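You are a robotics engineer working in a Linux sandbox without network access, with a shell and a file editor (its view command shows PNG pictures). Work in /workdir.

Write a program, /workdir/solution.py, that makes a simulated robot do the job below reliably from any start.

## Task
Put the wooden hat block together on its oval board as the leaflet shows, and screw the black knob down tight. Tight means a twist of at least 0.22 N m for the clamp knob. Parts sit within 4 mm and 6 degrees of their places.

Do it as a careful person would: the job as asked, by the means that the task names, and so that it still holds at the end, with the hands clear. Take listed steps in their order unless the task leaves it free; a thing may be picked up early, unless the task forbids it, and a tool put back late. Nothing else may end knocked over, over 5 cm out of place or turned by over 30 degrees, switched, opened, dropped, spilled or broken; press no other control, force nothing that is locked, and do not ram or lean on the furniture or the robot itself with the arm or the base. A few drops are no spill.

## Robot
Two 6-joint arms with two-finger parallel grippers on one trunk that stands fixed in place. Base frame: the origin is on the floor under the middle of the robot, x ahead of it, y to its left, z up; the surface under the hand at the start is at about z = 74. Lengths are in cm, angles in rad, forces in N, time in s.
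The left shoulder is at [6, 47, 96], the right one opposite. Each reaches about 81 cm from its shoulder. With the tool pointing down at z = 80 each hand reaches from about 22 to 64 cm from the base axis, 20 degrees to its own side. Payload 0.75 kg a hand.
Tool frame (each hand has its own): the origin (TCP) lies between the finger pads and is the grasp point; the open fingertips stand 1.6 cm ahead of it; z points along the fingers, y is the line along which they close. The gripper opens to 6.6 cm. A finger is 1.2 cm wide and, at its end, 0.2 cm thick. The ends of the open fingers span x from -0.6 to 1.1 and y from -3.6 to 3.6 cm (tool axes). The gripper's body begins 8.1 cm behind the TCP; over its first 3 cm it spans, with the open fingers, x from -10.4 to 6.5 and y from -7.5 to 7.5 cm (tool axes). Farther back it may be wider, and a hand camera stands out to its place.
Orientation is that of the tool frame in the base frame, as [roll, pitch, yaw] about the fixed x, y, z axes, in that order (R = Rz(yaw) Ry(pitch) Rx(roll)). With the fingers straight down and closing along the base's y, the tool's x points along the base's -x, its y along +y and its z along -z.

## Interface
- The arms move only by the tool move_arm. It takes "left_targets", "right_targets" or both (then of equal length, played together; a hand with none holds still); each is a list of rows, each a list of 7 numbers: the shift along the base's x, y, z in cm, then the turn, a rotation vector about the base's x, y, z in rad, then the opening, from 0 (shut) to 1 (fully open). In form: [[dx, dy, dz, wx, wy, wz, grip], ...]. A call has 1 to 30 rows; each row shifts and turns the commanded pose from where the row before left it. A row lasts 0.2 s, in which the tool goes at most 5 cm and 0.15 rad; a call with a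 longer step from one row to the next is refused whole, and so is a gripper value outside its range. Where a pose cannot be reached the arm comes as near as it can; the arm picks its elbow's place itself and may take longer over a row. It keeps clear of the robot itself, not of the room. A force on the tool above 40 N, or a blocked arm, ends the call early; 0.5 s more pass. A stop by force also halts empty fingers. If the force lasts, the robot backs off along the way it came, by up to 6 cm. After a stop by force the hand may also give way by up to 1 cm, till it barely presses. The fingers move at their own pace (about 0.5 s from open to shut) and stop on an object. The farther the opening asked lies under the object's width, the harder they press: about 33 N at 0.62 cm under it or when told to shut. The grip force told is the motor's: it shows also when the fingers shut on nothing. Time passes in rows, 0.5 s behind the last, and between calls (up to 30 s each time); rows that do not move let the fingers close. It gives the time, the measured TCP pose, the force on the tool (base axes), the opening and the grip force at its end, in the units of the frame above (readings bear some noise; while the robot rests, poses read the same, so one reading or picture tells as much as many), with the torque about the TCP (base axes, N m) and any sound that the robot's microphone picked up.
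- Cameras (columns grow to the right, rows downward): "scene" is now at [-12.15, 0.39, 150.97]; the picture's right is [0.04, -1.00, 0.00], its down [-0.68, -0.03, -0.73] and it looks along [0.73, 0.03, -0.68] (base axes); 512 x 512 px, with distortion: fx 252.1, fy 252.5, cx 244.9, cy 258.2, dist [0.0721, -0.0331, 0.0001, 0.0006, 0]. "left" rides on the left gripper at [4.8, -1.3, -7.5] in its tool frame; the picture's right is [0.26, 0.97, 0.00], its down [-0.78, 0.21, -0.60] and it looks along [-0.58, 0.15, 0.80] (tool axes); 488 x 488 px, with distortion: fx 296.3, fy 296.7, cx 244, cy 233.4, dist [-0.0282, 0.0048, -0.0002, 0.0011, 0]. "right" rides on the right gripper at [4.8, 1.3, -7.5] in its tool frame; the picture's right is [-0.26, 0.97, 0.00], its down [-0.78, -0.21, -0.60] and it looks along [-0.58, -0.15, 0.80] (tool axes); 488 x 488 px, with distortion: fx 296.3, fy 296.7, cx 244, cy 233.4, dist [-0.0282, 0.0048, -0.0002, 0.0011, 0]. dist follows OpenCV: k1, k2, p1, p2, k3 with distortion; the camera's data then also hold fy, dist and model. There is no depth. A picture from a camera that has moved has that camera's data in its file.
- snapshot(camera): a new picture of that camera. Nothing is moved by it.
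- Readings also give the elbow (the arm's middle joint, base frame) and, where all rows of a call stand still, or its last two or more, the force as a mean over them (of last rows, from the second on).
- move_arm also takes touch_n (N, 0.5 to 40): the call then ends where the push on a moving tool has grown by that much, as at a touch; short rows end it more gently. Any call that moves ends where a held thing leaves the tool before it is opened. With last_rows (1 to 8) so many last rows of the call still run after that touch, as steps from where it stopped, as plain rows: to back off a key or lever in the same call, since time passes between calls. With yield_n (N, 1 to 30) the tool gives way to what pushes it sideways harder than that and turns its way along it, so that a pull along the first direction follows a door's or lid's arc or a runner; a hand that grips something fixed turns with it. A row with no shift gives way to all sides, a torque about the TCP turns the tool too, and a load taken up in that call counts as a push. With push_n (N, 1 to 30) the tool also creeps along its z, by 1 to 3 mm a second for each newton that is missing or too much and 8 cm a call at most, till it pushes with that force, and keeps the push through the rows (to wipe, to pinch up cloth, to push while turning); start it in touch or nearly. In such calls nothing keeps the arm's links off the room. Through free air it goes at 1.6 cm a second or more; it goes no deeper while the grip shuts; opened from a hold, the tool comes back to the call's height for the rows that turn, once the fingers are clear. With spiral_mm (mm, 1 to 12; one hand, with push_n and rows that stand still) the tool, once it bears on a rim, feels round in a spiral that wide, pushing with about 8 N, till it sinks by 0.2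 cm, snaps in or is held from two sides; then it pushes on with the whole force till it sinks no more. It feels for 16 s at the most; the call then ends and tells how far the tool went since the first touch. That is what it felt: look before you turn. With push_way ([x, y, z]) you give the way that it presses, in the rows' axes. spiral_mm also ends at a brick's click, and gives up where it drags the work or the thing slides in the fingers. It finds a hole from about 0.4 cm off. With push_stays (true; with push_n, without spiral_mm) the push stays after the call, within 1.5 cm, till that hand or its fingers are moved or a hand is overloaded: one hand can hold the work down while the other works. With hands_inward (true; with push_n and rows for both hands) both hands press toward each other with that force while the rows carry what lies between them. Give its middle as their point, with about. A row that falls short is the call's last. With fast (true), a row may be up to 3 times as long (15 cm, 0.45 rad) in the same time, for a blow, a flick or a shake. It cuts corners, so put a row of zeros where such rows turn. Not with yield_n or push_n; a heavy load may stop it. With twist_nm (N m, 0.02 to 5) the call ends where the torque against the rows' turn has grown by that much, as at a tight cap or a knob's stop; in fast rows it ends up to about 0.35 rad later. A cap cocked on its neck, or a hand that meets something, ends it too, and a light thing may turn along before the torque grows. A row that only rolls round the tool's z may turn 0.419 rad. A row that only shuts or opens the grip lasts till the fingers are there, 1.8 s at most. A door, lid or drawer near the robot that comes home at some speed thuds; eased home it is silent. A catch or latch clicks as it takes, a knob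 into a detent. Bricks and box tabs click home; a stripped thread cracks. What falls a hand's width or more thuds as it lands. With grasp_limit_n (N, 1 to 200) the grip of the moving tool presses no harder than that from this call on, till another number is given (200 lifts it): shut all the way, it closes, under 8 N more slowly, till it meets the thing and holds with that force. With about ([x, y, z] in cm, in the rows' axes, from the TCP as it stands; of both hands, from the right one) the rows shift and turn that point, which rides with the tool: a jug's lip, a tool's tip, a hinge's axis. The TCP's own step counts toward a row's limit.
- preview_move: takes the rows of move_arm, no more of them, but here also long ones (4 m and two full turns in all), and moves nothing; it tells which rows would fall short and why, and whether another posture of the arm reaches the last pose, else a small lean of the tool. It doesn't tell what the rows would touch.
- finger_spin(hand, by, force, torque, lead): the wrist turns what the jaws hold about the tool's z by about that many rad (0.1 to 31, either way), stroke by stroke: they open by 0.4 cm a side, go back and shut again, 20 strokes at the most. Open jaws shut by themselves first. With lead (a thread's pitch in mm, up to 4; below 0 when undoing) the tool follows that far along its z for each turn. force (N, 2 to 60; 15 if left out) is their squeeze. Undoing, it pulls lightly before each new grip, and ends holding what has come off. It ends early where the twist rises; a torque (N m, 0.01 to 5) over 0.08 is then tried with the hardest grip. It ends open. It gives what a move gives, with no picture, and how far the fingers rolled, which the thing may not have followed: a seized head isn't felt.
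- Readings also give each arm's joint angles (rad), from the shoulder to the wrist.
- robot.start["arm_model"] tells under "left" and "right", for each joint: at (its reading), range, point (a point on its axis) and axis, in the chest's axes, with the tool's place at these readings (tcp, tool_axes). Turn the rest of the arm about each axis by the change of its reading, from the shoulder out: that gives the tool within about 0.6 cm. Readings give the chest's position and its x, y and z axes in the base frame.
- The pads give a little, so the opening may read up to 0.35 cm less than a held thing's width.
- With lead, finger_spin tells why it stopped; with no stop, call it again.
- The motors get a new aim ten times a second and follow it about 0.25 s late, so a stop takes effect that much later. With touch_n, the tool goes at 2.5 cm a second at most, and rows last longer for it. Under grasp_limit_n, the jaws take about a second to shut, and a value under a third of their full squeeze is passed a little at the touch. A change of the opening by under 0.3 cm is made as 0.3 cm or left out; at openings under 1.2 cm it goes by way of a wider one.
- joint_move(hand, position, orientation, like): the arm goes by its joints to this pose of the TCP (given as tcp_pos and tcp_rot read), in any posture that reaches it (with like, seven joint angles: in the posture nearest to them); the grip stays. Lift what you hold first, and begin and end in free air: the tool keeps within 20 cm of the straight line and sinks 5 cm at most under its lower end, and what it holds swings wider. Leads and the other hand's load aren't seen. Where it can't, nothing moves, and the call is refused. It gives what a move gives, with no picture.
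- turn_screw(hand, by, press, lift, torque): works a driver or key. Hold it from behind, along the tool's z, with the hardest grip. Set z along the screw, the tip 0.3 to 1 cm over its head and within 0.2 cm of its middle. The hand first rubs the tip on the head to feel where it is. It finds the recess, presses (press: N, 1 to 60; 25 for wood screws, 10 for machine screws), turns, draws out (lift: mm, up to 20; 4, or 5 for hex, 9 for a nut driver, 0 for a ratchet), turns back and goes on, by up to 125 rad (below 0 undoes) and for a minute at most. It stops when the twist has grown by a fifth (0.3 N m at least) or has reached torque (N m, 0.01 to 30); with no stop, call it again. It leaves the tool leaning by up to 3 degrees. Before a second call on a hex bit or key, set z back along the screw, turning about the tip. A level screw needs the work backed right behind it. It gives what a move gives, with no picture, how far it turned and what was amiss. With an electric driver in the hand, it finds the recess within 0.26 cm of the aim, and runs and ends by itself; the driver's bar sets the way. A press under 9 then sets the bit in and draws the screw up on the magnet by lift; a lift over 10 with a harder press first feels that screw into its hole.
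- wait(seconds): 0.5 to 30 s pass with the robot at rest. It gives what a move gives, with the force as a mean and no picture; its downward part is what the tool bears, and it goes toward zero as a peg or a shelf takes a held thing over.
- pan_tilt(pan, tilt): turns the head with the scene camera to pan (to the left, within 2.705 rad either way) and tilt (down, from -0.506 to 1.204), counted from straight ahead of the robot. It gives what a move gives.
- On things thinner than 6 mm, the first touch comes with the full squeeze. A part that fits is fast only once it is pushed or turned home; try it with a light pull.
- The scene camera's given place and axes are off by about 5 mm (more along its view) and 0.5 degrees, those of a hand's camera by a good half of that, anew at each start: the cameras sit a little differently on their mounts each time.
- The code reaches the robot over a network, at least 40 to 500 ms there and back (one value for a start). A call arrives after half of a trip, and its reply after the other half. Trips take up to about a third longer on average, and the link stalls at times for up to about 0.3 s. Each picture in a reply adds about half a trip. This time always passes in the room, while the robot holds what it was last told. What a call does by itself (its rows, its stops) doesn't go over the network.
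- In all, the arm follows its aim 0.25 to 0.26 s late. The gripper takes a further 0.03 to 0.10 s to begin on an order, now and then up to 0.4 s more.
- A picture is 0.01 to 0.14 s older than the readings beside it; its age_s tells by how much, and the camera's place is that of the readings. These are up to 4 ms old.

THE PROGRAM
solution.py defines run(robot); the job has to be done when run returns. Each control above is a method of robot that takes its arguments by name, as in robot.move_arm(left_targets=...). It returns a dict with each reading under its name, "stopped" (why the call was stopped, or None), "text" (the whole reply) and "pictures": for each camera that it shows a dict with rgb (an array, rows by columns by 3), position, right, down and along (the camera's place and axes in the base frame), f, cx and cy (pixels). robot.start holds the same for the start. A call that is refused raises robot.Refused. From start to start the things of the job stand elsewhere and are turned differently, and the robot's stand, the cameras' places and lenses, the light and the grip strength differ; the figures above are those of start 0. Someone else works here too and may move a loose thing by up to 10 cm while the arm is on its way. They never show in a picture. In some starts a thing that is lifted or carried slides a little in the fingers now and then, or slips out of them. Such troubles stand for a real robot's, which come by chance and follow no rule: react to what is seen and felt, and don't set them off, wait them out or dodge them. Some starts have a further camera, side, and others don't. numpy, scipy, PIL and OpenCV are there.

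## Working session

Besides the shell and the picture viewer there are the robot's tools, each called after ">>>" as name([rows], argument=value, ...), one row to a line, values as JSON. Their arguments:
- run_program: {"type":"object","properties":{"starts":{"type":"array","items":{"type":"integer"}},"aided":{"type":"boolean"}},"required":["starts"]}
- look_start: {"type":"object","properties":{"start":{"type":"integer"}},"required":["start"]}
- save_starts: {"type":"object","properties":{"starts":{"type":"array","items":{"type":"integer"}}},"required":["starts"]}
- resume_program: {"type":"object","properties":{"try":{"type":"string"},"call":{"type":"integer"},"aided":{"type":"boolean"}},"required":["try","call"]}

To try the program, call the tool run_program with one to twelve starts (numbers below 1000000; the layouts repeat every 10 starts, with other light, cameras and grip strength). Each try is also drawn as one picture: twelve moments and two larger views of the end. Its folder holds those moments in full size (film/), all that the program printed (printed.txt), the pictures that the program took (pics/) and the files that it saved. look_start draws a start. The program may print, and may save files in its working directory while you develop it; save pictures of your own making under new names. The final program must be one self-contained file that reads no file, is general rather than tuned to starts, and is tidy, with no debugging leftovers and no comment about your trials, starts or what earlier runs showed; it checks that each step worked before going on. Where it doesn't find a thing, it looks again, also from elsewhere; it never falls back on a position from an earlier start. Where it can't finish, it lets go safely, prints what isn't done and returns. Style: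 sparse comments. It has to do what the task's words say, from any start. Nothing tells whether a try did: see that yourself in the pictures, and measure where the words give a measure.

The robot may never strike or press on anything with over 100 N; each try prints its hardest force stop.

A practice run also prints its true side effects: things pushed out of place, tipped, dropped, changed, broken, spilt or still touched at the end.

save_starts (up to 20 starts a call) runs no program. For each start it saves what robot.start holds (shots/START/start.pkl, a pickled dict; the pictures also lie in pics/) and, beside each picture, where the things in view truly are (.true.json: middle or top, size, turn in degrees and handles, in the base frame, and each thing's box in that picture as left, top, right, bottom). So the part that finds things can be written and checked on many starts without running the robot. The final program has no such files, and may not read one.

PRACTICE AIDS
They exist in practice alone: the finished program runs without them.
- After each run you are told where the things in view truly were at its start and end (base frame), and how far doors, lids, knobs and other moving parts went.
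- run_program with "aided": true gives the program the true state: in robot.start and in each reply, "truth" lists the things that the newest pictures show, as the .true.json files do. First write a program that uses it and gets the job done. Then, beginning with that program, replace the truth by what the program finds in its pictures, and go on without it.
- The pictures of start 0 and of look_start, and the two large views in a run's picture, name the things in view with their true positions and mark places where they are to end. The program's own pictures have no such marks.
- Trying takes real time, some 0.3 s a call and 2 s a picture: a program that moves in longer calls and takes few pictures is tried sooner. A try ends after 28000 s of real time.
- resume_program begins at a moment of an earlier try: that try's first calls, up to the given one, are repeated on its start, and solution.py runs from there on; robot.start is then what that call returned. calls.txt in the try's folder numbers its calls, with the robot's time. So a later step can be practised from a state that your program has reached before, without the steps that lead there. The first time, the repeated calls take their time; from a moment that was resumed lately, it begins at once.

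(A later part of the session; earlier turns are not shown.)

```bash
cd /workdir/dev; cat src/2_vision.py
```

```text
# ---------------------------------------------------------------- what is believed about the room

RESTING = np.array([1, 1, 0.004, 0.0005, 0.0005, 0.15])
SLACK = np.array([0.06] * 3 + [0.003] * 3)


class Belief:
    """Kalman filter over the arms' offsets, the cameras' mounts and every thing's pose on its carrier."""

    def __init__(self):
        self.slot, self.local, self.carrier, self.joints, self.offsets = {}, {}, {}, {}, {}
        self.P = np.zeros((0, 0))

    def reset(self, name, sigma):
        if name not in self.slot:
            self.slot[name] = len(self.P) + np.arange(len(sigma))
            self.P = np.pad(self.P, (0, len(sigma)))
        i = self.slot[name]
        self.P[i] = self.P[:, i] = 0
        self.P[i, i] = np.square(sigma)

    def add_arm(self, hand, q):
        """Offsets of the six joints and of the shoulder, and a slack that changes with each move."""
        self.joints[hand], self.offsets[hand] = q, np.zeros(15)
        self.reset(hand, np.r_[0.02, 0.015, 0.015, 0.05, 0.045, 0.05, 1.2, 1.2, 1.2, SLACK])
        self.measure(self.track(hand)[1][:3], np.zeros(3), [0.5] * 3)

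    def moved(self, hand, q, loaded):
        keep = np.exp(-norm(q - self.joints[hand]) / 0.4)
        self.joints[hand] = q
        i = self.slot[hand][9:]
        self.offsets[hand][9:] *= keep
        self.P[i] *= keep
        self.P[:, i] *= keep
        self.P[i, i] += (1 - keep ** 2) * (SLACK * (2 if loaded else 1)) ** 2

    def put(self, name, pose, sigma, carrier=None):
        self.local[name], self.carrier[name] = inv(self.pose(carrier)) @ pose, carrier
        self.reset(name, sigma)

    def loosen(self, name, sigma):
        self.P[self.slot[name], self.slot[name]] += np.square(sigma)

    def spread(self, name):
        return np.sqrt(self.P[self.slot[name], self.slot[name]])

    def forget(self, name):
        self.local.pop(name, None)
        self.carrier.pop(name, None)

    def track(self, name):
        """A pose in the base frame, and its motion per element of the state."""
        J = np.zeros((6, len(self.P)))
        if name is None:
            return np.eye(4), J
        i = self.slot[name]
        if name in HANDS:
            offsets = self.offsets[name]
            T, by_joint = forward(name, self.joints[name] + offsets[:6])
            J[:, i] = np.c_[by_joint, np.eye(6)[:, :3], np.eye(6)]
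            return shifted(nudge(T, offsets[9:]), offsets[6:9]), J
        base, J = self.track(self.carrier[name])
        T = base @ self.local[name]
        J[:3] += np.cross(J[3:].T, T[:3, 3] - base[:3, 3]).T
        J[:3, i[:3]] = J[3:, i[3:]] = base[:3, :3]
        return T, J

    def pose(self, name):
        return self.track(name)[0]

    def posed(self, hand, q):
        """The belief as it would be with an arm at other joint readings."""
        belief = copy.copy(self)
        belief.joints = {**self.joints, hand: q}
        return belief

    def solve(self, hand, T):
        """The joint readings at which the tool truly has this pose."""
        offsets = self.offsets[hand]
        return backward(hand, nudge(shifted(T, -offsets[6:9]), -offsets[9:])) - offsets[:6]

    def shift(self, x):
        for hand, offsets in self.offsets.items():
            offsets += x[self.slot[hand]]
        for name, T in self.local.items():
            self.local[name] = nudge(T, x[self.slot[name]])

    def measure(self, J, miss, sigma):
        gain = np.linalg.solve(J @ self.P @ J.T + np.diag(np.square(sigma)), J @ self.P).T
        self.shift(gain @ miss)
        self.P = self.P - gain @ J @ self.P

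    def sighted(self, name, camera, seen):
        """Takes a thing's rough pose in a camera's frame into account, unless it is too far from where it was."""
        for sigma in (0.3, 0.1):
            (T, J), (C, by_camera) = self.track(name), self.track(camera)
            J = J - by_camera
            J[:3] -= np.cross(by_camera[3:].T, T[:3, 3] - C[:3, 3]).T
            miss = gap(C @ seen, T)
            if miss[:2] @ np.linalg.solve(J[:2] @ self.P @ J[:2].T + 0.4 ** 2 * np.eye(2), miss[:2]) > 16:
                raise Trouble(f"the {name} has been moved")
            self.measure(J, miss, sigma * np.array([1, 1, 1, 0.07, 0.07, 0.07]))


# ---------------------------------------------------------------- pictures

class Shot:
    """A picture with its lens, balanced in colour by the green of the table."""

    def __init__(self, picture, camera, gains):
        self.camera = camera + " camera"
        self.f = np.array([picture["f"], picture.get("fy", picture["f"])])
        self.middle = np.array([picture["cx"], picture["cy"]])
        self.dist = np.asarray(picture.get("dist", np.zeros(5)), float)
        u, _, vt = np.linalg.svd(np.c_[picture["right"], picture["down"], picture["along"]])
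        self.given = frame(u @ vt, picture["position"])
        image = cv2.GaussianBlur(np.asarray(picture["rgb"], np.float32), (0, 0), 0.6)
        self.size = np.array(image.shape[1::-1])
        r, g, b = np.log(image + 8).transpose(2, 0, 1)
        table = (g - r > 0.18) & (g - b > 0.06) & (g - b < 0.35) & (g > 4.2)
        if camera not in gains and table.sum() > 8000:
            gains[camera] = np.array([89, 125, 104]) / np.median(image[table], axis=0)
        self.image = image * np.float32(gains.get(camera, 1))

    def pixels(self, P):
        z = np.maximum(P[..., 2], 0.05)
        x, y = np.clip(P[..., 0] / z, -1.6, 1.6), np.clip(P[..., 1] / z, -1.6, 1.6)
        k1, k2, p1, p2, k3 = self.dist
        r = np.minimum(x * x + y * y, 2.4)
        g = 1 + r * (k1 + r * (k2 + r * k3))
        u = x * g + 2 * p1 * x * y + p2 * (r + 2 * x * x)
        v = y * g + 2 * p2 * x * y + p1 * (r + 2 * y * y)
        return np.stack([u, v], -1) * self.f + self.middle

    def inside(self, uv, margin):
        return np.all((uv > margin) & (uv < self.size - 1 - margin), axis=-1)

    def silhouette(self, shape, T):
        mask = np.zeros(self.image.shape[:2], np.uint8)
        for _, V, _, _ in shape.solids:
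            V = apply(T, V)
            if V[:, 2].max() > 1:
                cv2.fillConvexPoly(mask, cv2.convexHull(self.pixels(V).round().astype(np.int32)), 1)
        return mask


def sample(image, uv, outside=None):
    flat = np.float32(uv).reshape(-1, uv.shape[-2], 2)
    border = dict(borderMode=cv2.BORDER_REPLICATE) if outside is None else dict(borderValue=(outside,) * 4)
    return cv2.remap(image, flat, None, cv2.INTER_LINEAR, **border).reshape(uv.shape[:-1] + image.shape[2:])


def likeness(colours, kind):
    """How well colours suit a kind of thing, from 0 to 1."""
    r, g, b = np.moveaxis(np.log(colours + 8), -1, 0)
    green = g - (r + b) / 2
    if kind == "table":
        return ramp(g - r, 0.05, 0.15) * ramp(g - b, 0.0, 0.06)
    if kind == "hat":
        return ramp(b - r, 0.2, 0.4)
    if kind == "leaflet":
        return ramp(r, 4.7, 5.0) * ramp(green, 0.14, 0.08) * ramp(r - b, 0.35, 0.2)
    if kind == "knob":
        return np.maximum(ramp(green, 0.2, 0.13) * ramp(g, 4.95, 4.65), ramp(g, 4.35, 4.1)) * ramp(np.abs(r - b), 0.28, 0.18)
    if kind == "bar":
        return ramp(r - g, -0.14, -0.04) * ramp(r - b, -0.04, 0.05) * ramp(g, 4.95, 4.6)
    return ramp(r - b, 0.1, 0.22) * ramp(r - g, -0.15, -0.07)


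def hidden(eye, P, shape, grow):
    """Which points a shape hides from an eye, all given in the shape's frame."""
    rays = P - eye
    out = np.zeros(len(P), bool)
    for planes, _, mid, radius in shape.solids:
        t = np.clip(rays @ (mid - eye) / np.sum(rays * rays, 1), 0, 1)
        near = np.nonzero(~out & (norm(eye + rays * t[:, None] - mid) < radius + grow + 0.1))[0]
        if len(near):
            rate = rays[near] @ planes[:, :3].T
            t = (grow - planes[:, :3] @ eye - planes[:, 3]) / np.where(np.abs(rate) < 1e-9, 1e-9, rate)
            out[near] = np.where(rate <= -1e-9, t, 0).max(1).clip(0) < np.where(rate > -1e-9, t, 1).min(1).clip(max=1)
    return out


def outline(shape, eye, spacing):
    """Points along a shape's visible edges: place, direction, way outward, whether on the rim, and tag."""
    view = eye - shape.A
    front1, front2 = np.sum(view * shape.n1, 1) > 0, np.sum(view * shape.n2, 1) > 0
    k = np.nonzero((front1 != front2) | (shape.crease & front1))[0]
    A, B = shape.A[k], shape.B[k]
    length = norm(np.cross(unit(A - eye), unit(B - eye))) * np.where(shape.tag[k] == PLAIN, 1, 1.5)
    total = np.r_[0, np.cumsum(length)]
    at = np.arange(spacing / 2, total[-1], spacing)
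    i = np.searchsorted(total, at) - 1
    P, tangent, k = A[i] + (B - A)[i] * ((at - total[i]) / length[i])[:, None], unit(B - A)[i], k[i]
    out = unit(np.cross(tangent, P - eye))
    out *= np.where(np.sum(out * (shape.n1[k] + shape.n2[k]), 1) < 0, -1, 1)[:, None]
    seen = ~hidden(eye, P, shape, -0.04)
    return P[seen], tangent[seen], out[seen], (front1 != front2)[k][seen], shape.tag[k][seen]


def contour(shot, shape, T, others):
    """The edges that a picture should show of a shape at the pose T in the camera's frame."""
    eye = inv(T)[:3, 3]
    P, tangent, out, rim, tag = outline(shape, eye, min(4.0 / shot.f[0], 0.6 / norm(eye)))
    P, tangent, out = apply(T, P), tangent @ T[:3, :3].T, out @ T[:3, :3].T
    uv = shot.pixels(P)
    keep = shot.inside(uv, 4) & (P[:, 2] > 1.5)
    for other, pose, grow in others:
        back = inv(pose)
        keep[keep] = ~hidden(back[:3, 3], apply(back, P[keep]), other, grow)
    P, uv, tangent, out = P[keep], uv[keep], tangent[keep], out[keep]
    motion = np.stack([shot.pixels(P + 1e-3 * e) - uv for e in np.eye(3)], -1) * 1e3
    normal = unit(np.einsum("nij,nj->ni", motion, tangent))[:, ::-1] * (1, -1)
    normal *= np.where(np.einsum("ni,nij,nj->n", normal, motion, out) < 0, -1, 1)[:, None]
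    return dict(P=P, uv=uv, normal=normal, slope=np.einsum("ni,nij->nj", normal, motion), rim=rim[keep], tag=tag[keep])


def weights(c):
    return np.where(c["tag"] == STEEL, 0.3, np.where(c["rim"] | (c["tag"] == HOLE), 1, 0.4))


def edges_near(shot, c, kind, reach):
    """Per contour point the offsets of the likeliest picture edges along its normal, and their merit."""
    d = np.arange(-reach - 4, reach + 5, dtype=np.float32)
    line = c["uv"][:, None] + d[None, :, None] * c["normal"][:, None]
    along = c["normal"][:, ::-1] * (1, -1) * np.where(c["tag"] == PLAIN, 1.2, 0.6)[:, None]
    profile = sum(sample(shot.image, line + s * along[:, None]) for s in range(-2, 3)) / 5
    step = profile[:, 2:] - profile[:, :-2]
    base = cv2.blur(profile, (7, 1))[:, 1:-1] + 6
    light = np.sum(step * unit(base), 2)
    power = np.sqrt(light ** 2 + 9 * np.maximum(np.sum(step * step, 2) - light ** 2, 0))
    mid, before, after = power[:, 3:-3], power[:, 2:-4], power[:, 4:-2]
    sharp = np.maximum(mid - 0.7 * np.minimum(power[:, :-6], power[:, 6:]), 0) / (norm(base[:, 3:-3]) + 60)
    merit = ((mid > before) & (mid >= after)) * sharp ** 2 / (sharp ** 2 + 0.06 ** 2)
    if kind in ("finger", "thumb"):
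        merit *= likeness(profile[:, 2:-6], "knob") * (1 - 0.9 * likeness(profile[:, 6:-2], "knob"))
    elif kind not in ("knob", "leaflet"):
        inner = np.log(profile[:, 2:-6] + 8)
        merit *= np.where(c["tag"][:, None] == PLAIN, 0.05 + 0.95 * ramp(inner[..., 0] - inner[..., 1], -0.2, -0.08), 1)
    offsets = d[4:-4] + np.clip(0.5 * (before - after) / np.minimum(before - 2 * mid + after, -1e-6), -0.5, 0.5)
    best = np.argsort(-merit, axis=1)[:, :5]
    return np.take_along_axis(offsets, best, 1), np.take_along_axis(merit, best, 1)


def match(offsets, merit, at, sigma):
    """Soft choice among the edges near the expected offset: aim and trust per point."""
    w = merit * np.exp(-0.5 * ((offsets - at[:, None]) / sigma[:, None]) ** 2)
    return (w * w * offsets).sum(1) / ((w * w).sum(1) + 1e-12), w.sum(1) / (w.sum(1) + 0.25)


def bodies(belief):
    return [name for name in belief.local if kind_of(name) in SHAPES]


def occluders(poses, name, fitted):
    return [(SHAPES[kind_of(other)], pose, -0.03 if other == "board" else 0.12 if other in fitted else 0.25)
            for other, pose in poses.items() if other != name]


def prospect(belief, shot, names):
    """How well a picture through this lens would pin these things down sideways, from 0 to 1."""
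    C = belief.pose(shot.camera)
    poses = {name: inv(C) @ belief.pose(name) for name in bodies(belief)}
    contours = [contour(shot, SHAPES[kind_of(name)], poses[name], occluders(poses, name, names)) for name in names]
    S = unit(np.vstack([c["slope"] for c in contours]) @ C[:2, :3].T)
    return min(np.linalg.eigvalsh(S.T @ S)[0] / 15, 1) * min(max(weights(c).sum() for c in contours) / 45, 1)


def in_view(belief, shot, name):
    """The share of a thing that lies in a picture with nothing before it."""
    C, P = belief.pose(shot.camera), apply(belief.pose(name), SHAPES[kind_of(name)].skin)
    free = shot.inside(shot.pixels(apply(inv(C), P)), 4)
    for other in set(bodies(belief)) - {name, "board"}:
        back = inv(belief.pose(other))
        free &= ~hidden(apply(back, C[:3, 3]), apply(back, P), SHAPES[kind_of(other)], 0)
    return free.mean()


def fit(belief, shot, names, widest=10.0):
    """Fits the things' edges to a picture. Gives the new belief and, per thing, (share of edges found, count)."""
    belief = copy.deepcopy(belief)
    n = len(belief.P)
    P = np.pad(belief.P, (0, 6 * len(names)))
    P[n:, n:] = np.diag(np.tile([0.012] * 3 + [0.001] * 3, len(names)) ** 2)
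    prior, total = np.linalg.inv(P), np.zeros(len(P))
    for scales in ((1, 0.7, 0.5, 0.35), (0.3, 0.2, 0.12), (0.06, 0, 0)):
        C, by_camera = belief.track(shot.camera)
        poses = {name: inv(C) @ belief.pose(name) for name in bodies(belief)}
        rows, found, owners, contours = [], [], [], {}
        for i, name in enumerate(names):
            own = slice(n + 6 * i, n + 6 * i + 6)
            T, by_body = belief.track(name)
            c = contour(shot, SHAPES[kind_of(name)], inv(C) @ nudge(T, total[own]), occluders(poses, name, names))
            if kind_of(name) in ("finger", "thumb"):
                c = {key: v[c["rim"] & (apply(inv(poses[name]), c["P"])[:, 2] > -3.3)] for key, v in c.items()}
            if len(c["uv"]) < 6:
                continue
            S, W = c["slope"] @ C[:3, :3].T, apply(C, c["P"])
            J = np.zeros((len(S), len(P)))
            J[:, own] = np.c_[S, np.cross(W - T[:3, 3], S)]
            J[:, :n] = J[:, own] @ by_body - np.c_[S, np.cross(W - C[:3, 3], S)] @ by_camera
            spread = np.minimum(np.sqrt(np.sum(J @ P * J, 1)), widest)
            found.append(np.c_[(*edges_near(shot, c, kind_of(name), int(5 + 2.5 * scales[0] * spread.max())), spread)])
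            rows.append(J)
            owners += [name] * len(J)
            contours[name] = c
        if not rows:
            return belief, {}
        J, found, x = np.vstack(rows), np.vstack(found), np.zeros(len(P))
        for scale in scales:
            sigma = np.hypot(1.0, scale * found[:, 10])
            aim, trust = match(found[:, :5], found[:, 5:10], J @ x, sigma)
            weighted = J.T * (0.4 * trust / sigma ** 2)
            information = weighted @ J + prior
            x = np.linalg.solve(information, weighted @ aim - prior @ total)
        belief.shift(x)
        total += x
    belief.P = np.linalg.inv(information)[:n, :n]
    belief.P = (belief.P + belief.P.T) / 2
    trust = match(found[:, :5], found[:, 5:10], J @ x, np.full(len(J), 0.8))[1]
    shares = {}
    for name, c in contours.items():
        found = ramp(trust[np.array(owners) == name], 0.2, 0.6)
        shares[name] = (np.average(found, weights=weights(c)), weights(c).sum())
    return belief, shares


def probes(shape, eye):
    """Points just inside, just outside and well inside a shape's rim, for an eye near this one."""
    key = (*np.round(unit(eye - shape.core) / 0.14), np.round(np.log(norm(eye - shape.core)) / 0.3))
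    if key not in shape.outlines:
        P, _, out, rim, tag = outline(shape, eye, 0.25 / norm(eye))
        k = np.nonzero(rim & (tag == PLAIN))[0]
        k = k[np.linspace(0, len(k) - 1, 48).astype(int)]
        shape.outlines[key] = np.stack([P[k] + d * out[k] for d in (-0.55, 0.55, -1.3)])
    return shape.outlines[key]


def colour_map(belief, shot, kind, skip, distance, fresh=None):
    """Likeness to a kind with the log colours. Other known things mask it out, or weigh it by fresh if that is given."""
    image = cv2.GaussianBlur(shot.image, (0, 0), max(0.4, 0.12 * shot.f[0] / distance))
    like = cv2.GaussianBlur(likeness(image, kind), (0, 0), max(0.4, 0.25 * shot.f[0] / distance))
    back, known, masked = inv(belief.pose(shot.camera)), np.zeros(like.shape, bool), np.zeros(like.shape, bool)
    for name in bodies(belief):
        if skip not in (name, belief.carrier[name]):
            area = shot.silhouette(SHAPES[kind_of(name)], back @ belief.pose(name)) > 0
            if fresh is not None and belief.carrier[name] not in HANDS:
                known |= area
            elif name not in ("board", "leaflet", "hat"):
                masked |= area
    like = np.where(masked, -1, like if fresh is None else like * np.where(known, fresh, 1))
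    return np.dstack([like, np.log(image + 8)]).astype(np.float32)


def changes(shot, before):
    """How far each pixel differs from an earlier picture of the same view, from 0 to 1."""
    change = cv2.GaussianBlur(np.log((shot.image + 8) / (before.image + 8)), (0, 0), 0.8)
    return ramp(norm(change - np.median(change, (0, 1))), 0.04, 0.2)


def resemblance(colours, uv):
    """How well probes (..., 3, 48, 2) find a thing's colour inside its rim and another outside."""
    inner, outer, deep = np.moveaxis(sample(colours, uv, -1), -3, 0)
    contrast = np.maximum(1 - outer[..., 0], 0.7 * ramp(norm(inner[..., 1:] - outer[..., 1:]), 0.1, 0.5))
    score = inner[..., 0] * (0.25 + 0.75 * np.where(outer[..., 0] < 0, 0.7, contrast)) * (0.5 + 0.5 * deep[..., 0].clip(0))
    return np.where(inner[..., 0] < 0, 0.4, score).mean(-1)


TURNS = dict(board=(np.pi, 16), long=(2 * np.pi, 48), short=(2 * np.pi, 40), side=(2 * np.pi, 40), end=(2 * np.pi, 20),
             centre=(np.pi, 12), bar=(np.pi, 18), knob=(np.pi, 1), leaflet=(2 * np.pi, 90), hat=(np.pi, 1))


def search(belief, shot, name, spots, count):
    """The likeliest poses of a thing that stands on the table at one of these spots, best first."""
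    kind = kind_of(name)
    shape, C = SHAPES[kind], belief.pose(shot.camera)
    back, distance = inv(C), norm(np.r_[spots.mean(0), TABLE] - C[:3, 3])
    colours = colour_map(belief, shot, kind, name, distance)
    span, steps = TURNS[kind]
    turned = frame(about(2, np.arange(steps) * span / steps), UP * (TABLE + FEET * (kind == "board")))
    like = sample(colours, shot.pixels(apply(back, level(spots, TABLE + shape.core[2])))[:, None], -1)[:, 0, 0]
    likely = spots[(like > 0.4) | (kind == "leaflet") | ((like < 0) & (distance < 50))]
    tiles = np.unique(np.floor(likely / min(12, 0.2 * distance)), axis=0, return_inverse=True)[1]
    scores, poses = [], []
    for tile in np.unique(tiles):
        here = likely[tiles.ravel() == tile]
        centred = shifted(turned, np.r_[here.mean(0), 0])
        P = np.array([apply(back @ T, probes(shape, apply(inv(T), C[:3, 3]))) for T in centred])
        uv = shot.pixels(P)
        motion = np.float32([shot.pixels(P + back[:3, k]) - shot.pixels(P - back[:3, k]) for k in (0, 1)]) / 2
        for part in np.array_split(here, len(here) // 100 + 1):
            score = resemblance(colours, np.float32(uv) + np.tensordot(np.float32(part - here.mean(0)), motion, 1))
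            for i, k in zip(*np.nonzero(score > max(0.4, score.max() - 0.2))):
                scores.append(score[i, k])
                poses.append(shifted(turned[k], np.r_[part[i], 0]))
    return distinct(np.array(poses), np.array(scores), count, 2.2, 0.6)


def distinct(poses, scores, count, shift, turn):
    """The best poses that differ by at least this shift or turn."""
    best = []
    while len(scores) and len(best) < count:
        best.append(poses[scores.argmax()])
        apart = (norm(poses[:, :3, 3] - best[-1][:3, 3]) > shift) | (norm(poses[:, :3, :3] - best[-1][:3, :3]).max(1) > turn)
        scores, poses = scores[apart], poses[apart]
    return best


def appearance(shot, colours, shape, poses):
    """The colour scores of a shape at many poses in the camera's frame."""
    eyes = -np.einsum("nij,ni->nj", poses[:, :3, :3], poses[:, :3, 3])
    _, first, which = np.unique(np.round(unit(eyes - shape.core) / 0.14), axis=0, return_index=True, return_inverse=True)
    P = np.array([probes(shape, eye).reshape(-1, 3) for eye in eyes[first]])
    batches = np.array_split(np.arange(len(poses)), len(poses) // 2000 + 1)
    return np.concatenate([resemblance(colours, shot.pixels(apply(poses[k], P[which.ravel()[k]])).reshape(len(k), 3, -1, 2))
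                           for k in batches])


def looks_right(belief, shot, name):
    """The colour score of a thing at its believed pose."""
    T = inv(belief.pose(shot.camera)) @ belief.pose(name)
    colours = colour_map(belief, shot, kind_of(name), name, norm(T[:3, 3]))
    return appearance(shot, colours, SHAPES[kind_of(name)], T[None])[0]
```

```bash
cd /workdir/dev; cat src/3_motion.py
```

```text
# ---------------------------------------------------------------- room to move

class Terrain:
    """Height map of what stands on the table, grown sideways by every margin up to 7 cm."""

    CELL, CORNER, SIZE = 0.25, np.array([-5.0, -100.0]), np.array([460, 800])

    def __init__(self, things):
        top = np.full(self.SIZE, TABLE, np.float32)
        for shape, T in things:
            for planes, V, _, _ in shape.solids:
                cells = self.cells(apply(T, V))
                (i0, j0), (i1, j1) = cells.min(0), cells.max(0) + 1
                xy = np.stack(np.mgrid[i0:i1, j0:j1], -1) * self.CELL + self.CORNER
                n = planes[:, :3] @ T[:3, :3].T
                room = n @ T[:3, 3] - planes[:, 3] - xy @ n[:, :2].T
                z = (room[..., n[:, 2] > 0.2] / n[n[:, 2] > 0.2, 2]).min(-1)
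                steep = (n[:, 2] > 1e-3) & (n[:, 2] <= 0.2)
                z = np.minimum(z, ((room[..., steep] + 0.05) / n[steep, 2]).min(-1, initial=np.inf))
                within = np.all(room - z[..., None] * n[:, 2] > -0.08, -1)
                top[i0:i1, j0:j1] = np.maximum(top[i0:i1, j0:j1], np.where(within, z, TABLE))
        top[:self.cells(DECK)[0]] = DECK[2]
        for shoulder in SHOULDERS.values():
            cv2.circle(top, tuple(map(int, self.cells(shoulder)[::-1])), int(8 / self.CELL), 98.0, -1)
        grown = [top]
        for k in range(28):
            grown.append(cv2.dilate(grown[-1], cv2.getStructuringElement((cv2.MORPH_RECT, cv2.MORPH_CROSS)[k % 2], (3, 3))))
        self.grown = np.array(grown)

    def cells(self, P):
        return np.clip(np.round((P[..., :2] - self.CORNER) / self.CELL).astype(int), 0, self.SIZE - 1)

    def height(self, P, margin=0.0):
        cells = self.cells(P)
        k = np.minimum(np.round(np.divide(margin, self.CELL)).astype(int), len(self.grown) - 1)
        return self.grown[k, cells[..., 0], cells[..., 1]]

    def sunk(self, P):
        """The share of a thing's lower points that lie within something else."""
        P = P[P[:, 2] < P[:, 2].min() + 1]
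        return np.mean(self.height(P) > P[:, 2] + 0.6)

    def shortfall(self, P, margins, wider=0.0):
        """By how much each set of points has to rise to keep its margins."""
        return (self.height(P, margins + wider) + margins - P[..., 2]).max(-1)

    def bear(self, shape, R, xy):
        """The poses that a shape tips into when it is laid down so turned, with its core over these spots."""
        P, R = np.float32(shape.skin[::len(shape.skin) // 60 + 1] - shape.core), np.float32(R)
        for step in (*np.geomspace(0.25, 0.03, 9), 0):
            W = P @ R.swapaxes(1, 2)
            depth = self.height(0.93 * W[..., :2] + xy[:, None]) - W[..., 2]
            load = np.exp((depth - depth.max(1, keepdims=True)) / 0.25)
            lever = np.einsum("nm,nmk->nk", load / load.sum(1, keepdims=True), W)
            torque = np.cross(lever, UP)
            R = np.float32(Rotation.from_rotvec(step * torque / norm(torque).clip(2)[:, None]).as_matrix()) @ R
        return frame(R, np.c_[xy, depth.max(1)] - R @ shape.core)


def hand_points(opening):
    """Points of the fingers and the hand in the tool frame, each with the margin that it has to keep."""
    rings, points = np.array(FINGER)[::-1], []
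    for z in np.r_[1.6:-4:-0.7, -4.6:-8.2:-1.1]:
        x0, x1, thickness = (np.interp(z, rings[:, 0], rings[:, k]) for k in (1, 2, 3))
        inner = (1.6 - z) * 0.097
        xy = grid((x0, inner), (x1, thickness), 0.9)
        xy = xy[np.isin(xy[:, 0], (x0, x1)) | np.isin(xy[:, 1], (inner, thickness))] + (0, opening / 2)
        points += [level(level(xy * (1, s), z), 0.15 + 0.06 * (1.6 - z)) for s in (1, -1)]
    for lo, hi in (((-2.7, -7.5, -11), (3.2, 7.5, -8.1)), ((-10.4, -2.5, -14), (-4, 2.5, -8.1)),
                   ((3.5, -3, -11), (6.5, 3, -7.2))):
        points.append(level(grid(lo, hi, 2.2), 1.25))
    points.append(level([(0, 0, -14), (0, 0, -17), (0, 0, -20), (0, 0, -22)], 4.5))
    points = np.vstack(points)
    return points[:, :3], points[:, 3]


def headroom(terrain, hand, T, opening, wider=0.0):
    """By how much the hand and forearm at these poses have to rise to be clear."""
    points, margins = hand_points(opening)
    pan, pitch, elbow = backward(hand, T)[:, :3].T
    forearm = (about(2, pan) @ about(1, pitch + elbow))[:, None, :, 2]
    wrist = apply(T, -UP[None] * WRIST)
    P = np.concatenate([apply(T, points), wrist - forearm * np.array([5, 10, 15, 20])[:, None]], 1)
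    return terrain.shortfall(P, np.r_[margins, [4.0] * 4], wider)


def sweeps(start, goal):
    """Ways from one tool pose to another that keep a load level: either way round, straight or bowed."""
    change, line = goal[:3, :3] @ start[:3, :3].T, goal[:3, 3] - start[:3, 3]
    yaw = np.arctan2(change[1, 0] - change[0, 1], change[0, 0] + change[1, 1])
    tilt = Rotation.from_matrix(about(2, -yaw) @ change).as_rotvec()
    for turn in (yaw, yaw - np.copysign(2 * np.pi, yaw)):
        for bow in (0, 7, -7, 14, -14, 24, -24):
            t = np.linspace(0, 1, int(max(norm(line) + 2 * abs(bow), 15 * (abs(turn) + norm(tilt))) / 1.5) + 3)[:, None]
            R = about(2, turn * t[:, 0]) @ Rotation.from_rotvec(t * tilt).as_matrix() @ start[:3, :3]
            yield frame(R, start[:3, 3] + t * line + bow * np.sin(np.pi * t) * unit(np.cross(line, UP)))


def strides(T):
    """The length of each step along poses, with turns counted at 22 cm a rad."""
    turn = Rotation.from_matrix(T[1:, :3, :3] @ T[:-1, :3, :3].swapaxes(1, 2)).magnitude()
    return np.maximum(norm(np.diff(T[:, :3, 3], axis=0)), 22 * turn) + 1e-6


class Arm:
    """Drives one arm. Its aim is in joint readings; the command leads the aim by friction and a learnt lag."""

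    FRICTION = np.array([0.003, 0.013, 0.004, 0.003, 0.004, 0.003])
    SAG = np.array([0, -0.015, -0.012, 0, 0.004, 0])
    BACK_OFF = np.array([0.022, 0.07, 0.042, 0.04, 0.049, 0.042])
    APPROACH = np.array([0.5, 1, 1, 0.78, 0.58, 0.42, 0.3, 0.21, 0.14, 0.08, 0.035, 0, 0])[:, None]

    def __init__(self, job, hand):
        self.job, self.hand, self.load, self.span, self.in_step = job, hand, None, 0, False
        self.opening, self.lag, self.sense = OPEN, self.SAG, np.zeros(6)
        self.command = frame(DOWN, np.add(job.robot.start[hand + "_tcp_pos"], 0.3 * UP))
        self.aim = backward(hand, self.command)

    @property
    def q(self):
        return self.job.belief.joints[self.hand]

    @property
    def width(self):
        return self.job.reply[self.hand + "_grip_width"]

    @property
    def holds(self):
        return self.width > self.span - 1.0

    def pose(self, q=None):
        return self.job.belief.posed(self.hand, self.q if q is None else q).pose(self.hand)

    def solve(self, T):
        return self.job.belief.solve(self.hand, T)

    def learn(self, share):
        self.lag = np.clip(self.lag + share * (self.aim - self.q), -0.06, 0.06)

    def play(self, path, halting=False, **options):
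        """Runs through joint readings, a row each. Gives the reason if the robot stopped early."""
        calls, effort = [[]], 0
        for q in path:
            # Hoisting a load far out reads as a large force, unless it is done in short calls.
            hoisting = self.load and q[1] > 0.7 and q[1] - self.aim[1] < -0.004 and kind_of(self.load) in HEAVY
            self.sense = np.clip(self.sense + (q - self.aim) / 0.003, -1, 1)
            goal = forward(self.hand, q + self.lag + self.FRICTION * self.sense)[0]
            step = gap(goal, self.command)
            n = int(np.ceil(max(norm(step[:3]) / 4.8, norm(step[3:]) / 0.145, 1)))
            for _ in range(n):
                effort += 1 if halting or hoisting else 0
                if len(calls[-1]) == 30 or effort > 2:
                    calls, effort = calls + [[]], min(effort, 1)
                calls[-1].append([*map(float, step / n), float(np.clip(self.opening / OPEN, 0, 1))])
            self.command, self.aim = goal, q
        for rows in calls:
            reply = self.job.call("move_arm", **{self.hand + "_targets": rows}, **options)
            stop = reply["stopped"] or ("a row fell short" if "short by" in reply["text"] else None)
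            if stop:
                self.resync()
            if self.load and not self.holds:
                raise Trouble(f"the {title(self.load)} left the fingers")
            if stop:
                return stop

    def resync(self):
        """After a stop the robot's command is its measured pose."""
        self.aim, self.sense, self.command, self.in_step = self.q, np.zeros(6), forward(self.hand, self.q)[0], False

    def restate(self):
        """Sets the robot's command exactly to the one reckoned here."""
        with contextlib.suppress(self.job.robot.Refused):
            self.job.call("joint_move", hand=self.hand, position=self.command[:3, 3].tolist(),
                          orientation=Rotation.from_matrix(self.command[:3, :3]).as_euler("xyz").tolist(),
                          like=self.job.reply[self.hand + "_joint angles"])
        self.in_step = True

    def paced(self, T, speed):
        """Joint readings along poses at so many cm a row, easing in and out, and slower at full stretch."""
        q = self.solve(T)
        along = np.r_[0, np.cumsum(strides(T) * (1 + speed * ramp(q[1:, 2] - CRANK, 0.6, 0.4)))]
        rows = int(np.ceil(along[-1] / speed)) + 1
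        weights = np.minimum(np.minimum(np.arange(rows) + 1, rows - np.arange(rows)), 2)
        at = np.cumsum(weights) / weights.sum() * along[-1]
        return list(np.stack([np.interp(at, along, joint) for joint in q.T], 1))

    def line(self, start, goal):
        step = gap(goal, start)
        return np.array([nudge(start, step * t) for t in np.linspace(0, 1, 12)])

    def glide(self, goals, speed=1.0, **options):
        """Goes straight to a pose, or through several."""
        poses, path = [self.pose(self.aim), *np.reshape(goals, (-1, 4, 4))], []
        if not np.isfinite(strain(self.solve(np.array(poses[1:])), 0)).all():
            raise Trouble(f"the {self.hand} arm does not reach")
        for start, goal in zip(poses, poses[1:]):
            path += self.paced(self.line(start, goal), speed) + [self.solve(goal)]
        return self.play(path, **options)

    def wrist(self, T):
        return T[..., :3, 3] - T[..., :3, 2] * WRIST - SHOULDERS[self.hand] - self.job.belief.offsets[self.hand][6:9]

    def drawn_in(self, T, reach=57.8):
        """Poses shifted toward the shoulder till the wrist is within this reach."""
        wrist = self.wrist(T)
        excess = (norm(wrist[..., :2]) - np.sqrt(np.maximum(reach ** 2 - wrist[..., 2] ** 2, 1))).clip(0)
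        return shifted(T, -unit(wrist * (1, 1, 0)) * excess[..., None])

    def rise(self, height, speed=1.5):
        """Goes up by this much, and makes up for the weight of a load."""
        self.aim = self.q
        goal = self.drawn_in(shifted(self.pose(), height * UP), max(59.3, norm(self.wrist(self.pose()))))
        for _ in range(4):
            if not self.glide(goal, speed):
                if goal[2, 3] - self.pose()[2, 3] < 0.7:
                    break
                self.learn(0.8)

    def need(self, terrain, poses):
        """By how much each pose on a way has to rise for the hand and its load to pass."""
        need = headroom(terrain, self.hand, poses, max(self.width, self.opening), 1.25) + 1.3
        if self.load:
            skin = apply(poses @ self.job.belief.local[self.load], SHAPES[kind_of(self.load)].skin)
            need = np.maximum(need, terrain.shortfall(skin, np.zeros(skin.shape[1]), 1.75) + 2.0)
        return need

    def way_to(self, goal):
        """The lowest clear way to a pose, apart from its first and last climb; a load climbs only where it must."""
        job, start, best = self.job, self.pose(self.aim), (np.inf, None)
        terrain = job.terrain(self.load)
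        by_joints = np.array([self.pose(q) for q in np.linspace(self.aim, self.solve(goal), 40)])
        for poses in [*sweeps(start, goal), by_joints]:
            if self.load:
                poses[:, 2, 3] = min(start[2, 3], goal[2, 3])
            poses = self.drawn_in(poses)
            along = np.r_[0, np.cumsum(strides(poses))]
            for _ in range(3):
                lift = (self.need(terrain, poses) - 1.2 * (np.abs(along[:, None] - along) - 2).clip(0)).max(1).clip(0)
                lifted = shifted(poses, lift[:, None] * UP)
                poses = self.drawn_in(lifted)
                if np.abs(poses - lifted).max() < 0.3:
                    break
            q = self.solve(poses)
            if np.isfinite(strain(q, 0)[1:]).all() and np.abs(np.diff(q, axis=0)).max() < 0.45:
                cost = strides(np.array([start, *poses, goal])).sum()
                if self.load:
                    carried = poses @ job.belief.local[self.load]
                    risk = (0.15 * (carried[:, 2, 3] - TABLE) + 20 * (1 - carried[:, 2, 2])
                            + 3 * ~job.on_table(carried[:, :2, 3], 3))
                    cost += risk[1:] @ strides(poses)
                if cost < best[0]:
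                    best = cost, poses
        if best[1] is None:
            raise Trouble(f"the {self.hand} arm has no clear way")
        return best[1]

    def travel(self, goal):
        for pace in (1, 0.7, 0.5, 0.4):
            start, poses, path = self.pose(self.aim), self.way_to(goal), []
            if norm(poses[0, :3, 3] - start[:3, 3]) > 0.2:
                path += self.paced(self.line(start, poses[0]), 2.0 * pace)
            path += self.paced(poses, (2.6 if self.load else 3.6) * pace)
            if norm(poses[-1, :3, 3] - goal[:3, 3]) > 0.2:
                path += [path[-1]] + self.paced(self.line(poses[-1], goal), 1.8 * pace)
            if not self.play(path + [self.solve(goal)], halting=pace < 1):
                return
        raise Trouble(f"the {self.hand} arm is held up on its way")

    def settle(self, goal, tolerance, tries=3):
        """Comes to a pose from just above, so that every joint's friction acts as in the descent to follow."""
        q = self.solve(goal)
        if not np.isfinite(strain(q, 0)):
            raise Trouble(f"the {self.hand} arm does not reach")
        way = np.where(self.solve(shifted(goal, -UP)) - q > -0.002, 1, -1)
        way[1] = 1
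        for _ in range(tries):
            if self.play(q - way * self.BACK_OFF * self.APPROACH):
                continue
            miss = gap(goal, self.pose())
            if norm(miss[:2]) + 6 * abs(miss[5]) < tolerance and abs(miss[2]) < 0.3 and norm(miss[3:5]) < 0.02:
                break
            self.learn(0.8)

    def grip(self, opening, **options):
        self.opening = opening
        self.play([self.aim] * 3, **options)


# ---------------------------------------------------------------- ways to hold the parts

def pinches(kind):
    """Where a part can be pinched: point, closing direction, width and cost, in its own frame."""
    across = (0, 1, 0)
    if kind in BRIMS:
        brim = BRIMS[kind]
        a, b = np.mean([brim["outer"], brim["inner"]], 0)
        return [((*(oval(a, b, brim["middle"] + t)[0] - brim["origin"]), 1.05),
                 unit(level(oval(b, a, brim["middle"] + t), 0)[0]), 4.7, 9 * t * t)
                for t in np.linspace(-0.5, 0.5, 11) * brim["spans"][0] / 0.88]
    if kind == "side":
        return [((x, 0.12 + 0.02 * x * x, 6.1), across, 5.15 - 0.045 * x * x, 0.3 * x * x) for x in (-2, -1, 0, 1, 2)]
    if kind == "end":
        return [((-0.3, 0, 7.3), across, 4.8, 1.0)] + [((-0.05, y, z), (1, 0, 0), 5.25, 0.4 * y * y + 1.5 * (z - 6.3))
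                                                       for y in (0, -1.2, 1.2) for z in (6.3, 7.1)]
    if kind == "centre":
        return [((x, 0, 7.2), across, 4.8, 0.3 * x * x) for x in (-1.5, 0, 1.5)]
    if kind == "bar":
        return [((x, 0, 1.2), across, 4.7, 0.3 * x * x) for x in (-1.5, 0, 1.5)]
    return [((0, 0, 1.05), (np.cos(t), np.sin(t), 0), 3.6, 0) for t in np.arange(6) * np.pi / 6]


def far_pinches(kind):
    """Askew pinches near an edge, good only for fetching a part that stands at the end of the arm's reach."""
    if kind not in ("end", "centre"):
        return []
    return [(point + along * np.cross(UP, axis), about(2, skew) @ axis, width / np.cos(skew), 4 + 30 * skew ** 2)
            for point, axis, width, _ in pinches(kind)[:2 if kind == "end" else 3] for along in (-1.2, 1.2) for skew in (-0.33, -0.17, 0, 0.17, 0.33)]


def grasps_of(kind):
    """Tool poses in a part's frame, leaning about the closing direction; widths; costs; which may seat it."""
    poses, widths, costs, square = [], [], [], []
    for n, (point, axis, width, cost) in enumerate(pinches(kind) + far_pinches(kind)):
        far = n >= len(pinches(kind))
        leans = np.radians([lean for lean in range(-65, 66, 5) if not far or abs(lean) > 30])
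        for y in np.multiply.outer((1, -1), axis):
            R = np.c_[np.cross(UP, y), y, -UP] @ about(1, leans)
            unseen = np.sum((SHAPES[kind].core - point)[:2] * R[:, :2, 0], 1).clip(0)
            poses += list(frame(R, point - R @ PINCH))
            widths += [width] * len(R)
            costs += list(cost + 0.2 * unseen)
            square += [not far] * len(R)
    return np.array(poses), np.array(widths), np.array(costs), np.array(square)


GRASPS = {kind: grasps_of(kind) for kind in SEATS}

# How far above its place a part comes free, and from how high it may be let go.
ENTRY = dict(long=1.6, short=2.2, side=2.2, end=9.2, centre=11.7, bar=3.3, knob=1.65)
LET_GO = dict(long=0, short=0, side=0, end=2.8, centre=2.8, bar=0.5, knob=0)


def rate(belief, terrain, hand, T, openings, lift, let_go=0.0):
    """The cost of each tool pose and of the way up from it; the hand may stay higher by let_go to be clear."""
    cost = np.where((T[:, 2, 2] < -0.3) & (np.abs(T[:, 2, 1]) < 0.65), strain(belief.solve(hand, T)), np.inf)
    cost = np.maximum(cost, strain(belief.solve(hand, shifted(T, lift * UP)), 0.7))
    openings, above = np.broadcast_to(np.round(np.minimum(openings, OPEN), 1), len(T)), np.zeros(len(T))
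    for opening in np.unique(openings[np.isfinite(cost)]):
        k = np.isfinite(cost) & (openings == opening)
        need = np.array([headroom(terrain, hand, T[k], opening, wider) for wider in (0, 0.25, 0.75)])
        above[k] = need[0].clip(0)
        cost[k] += np.where(need[0] > let_go, np.inf, np.array([1.5, 0.7]) @ (need[1:] > above[k] + 0.1))
    lean = np.arccos(np.clip(-T[:, 2, 2], -1, 1))
    return cost + 2 * lean ** 2 + 3 * T[:, 2, 1] ** 2 + 0.8 * (-T[:, 2, 0]).clip(0) + 0.6 * above ** 2
```

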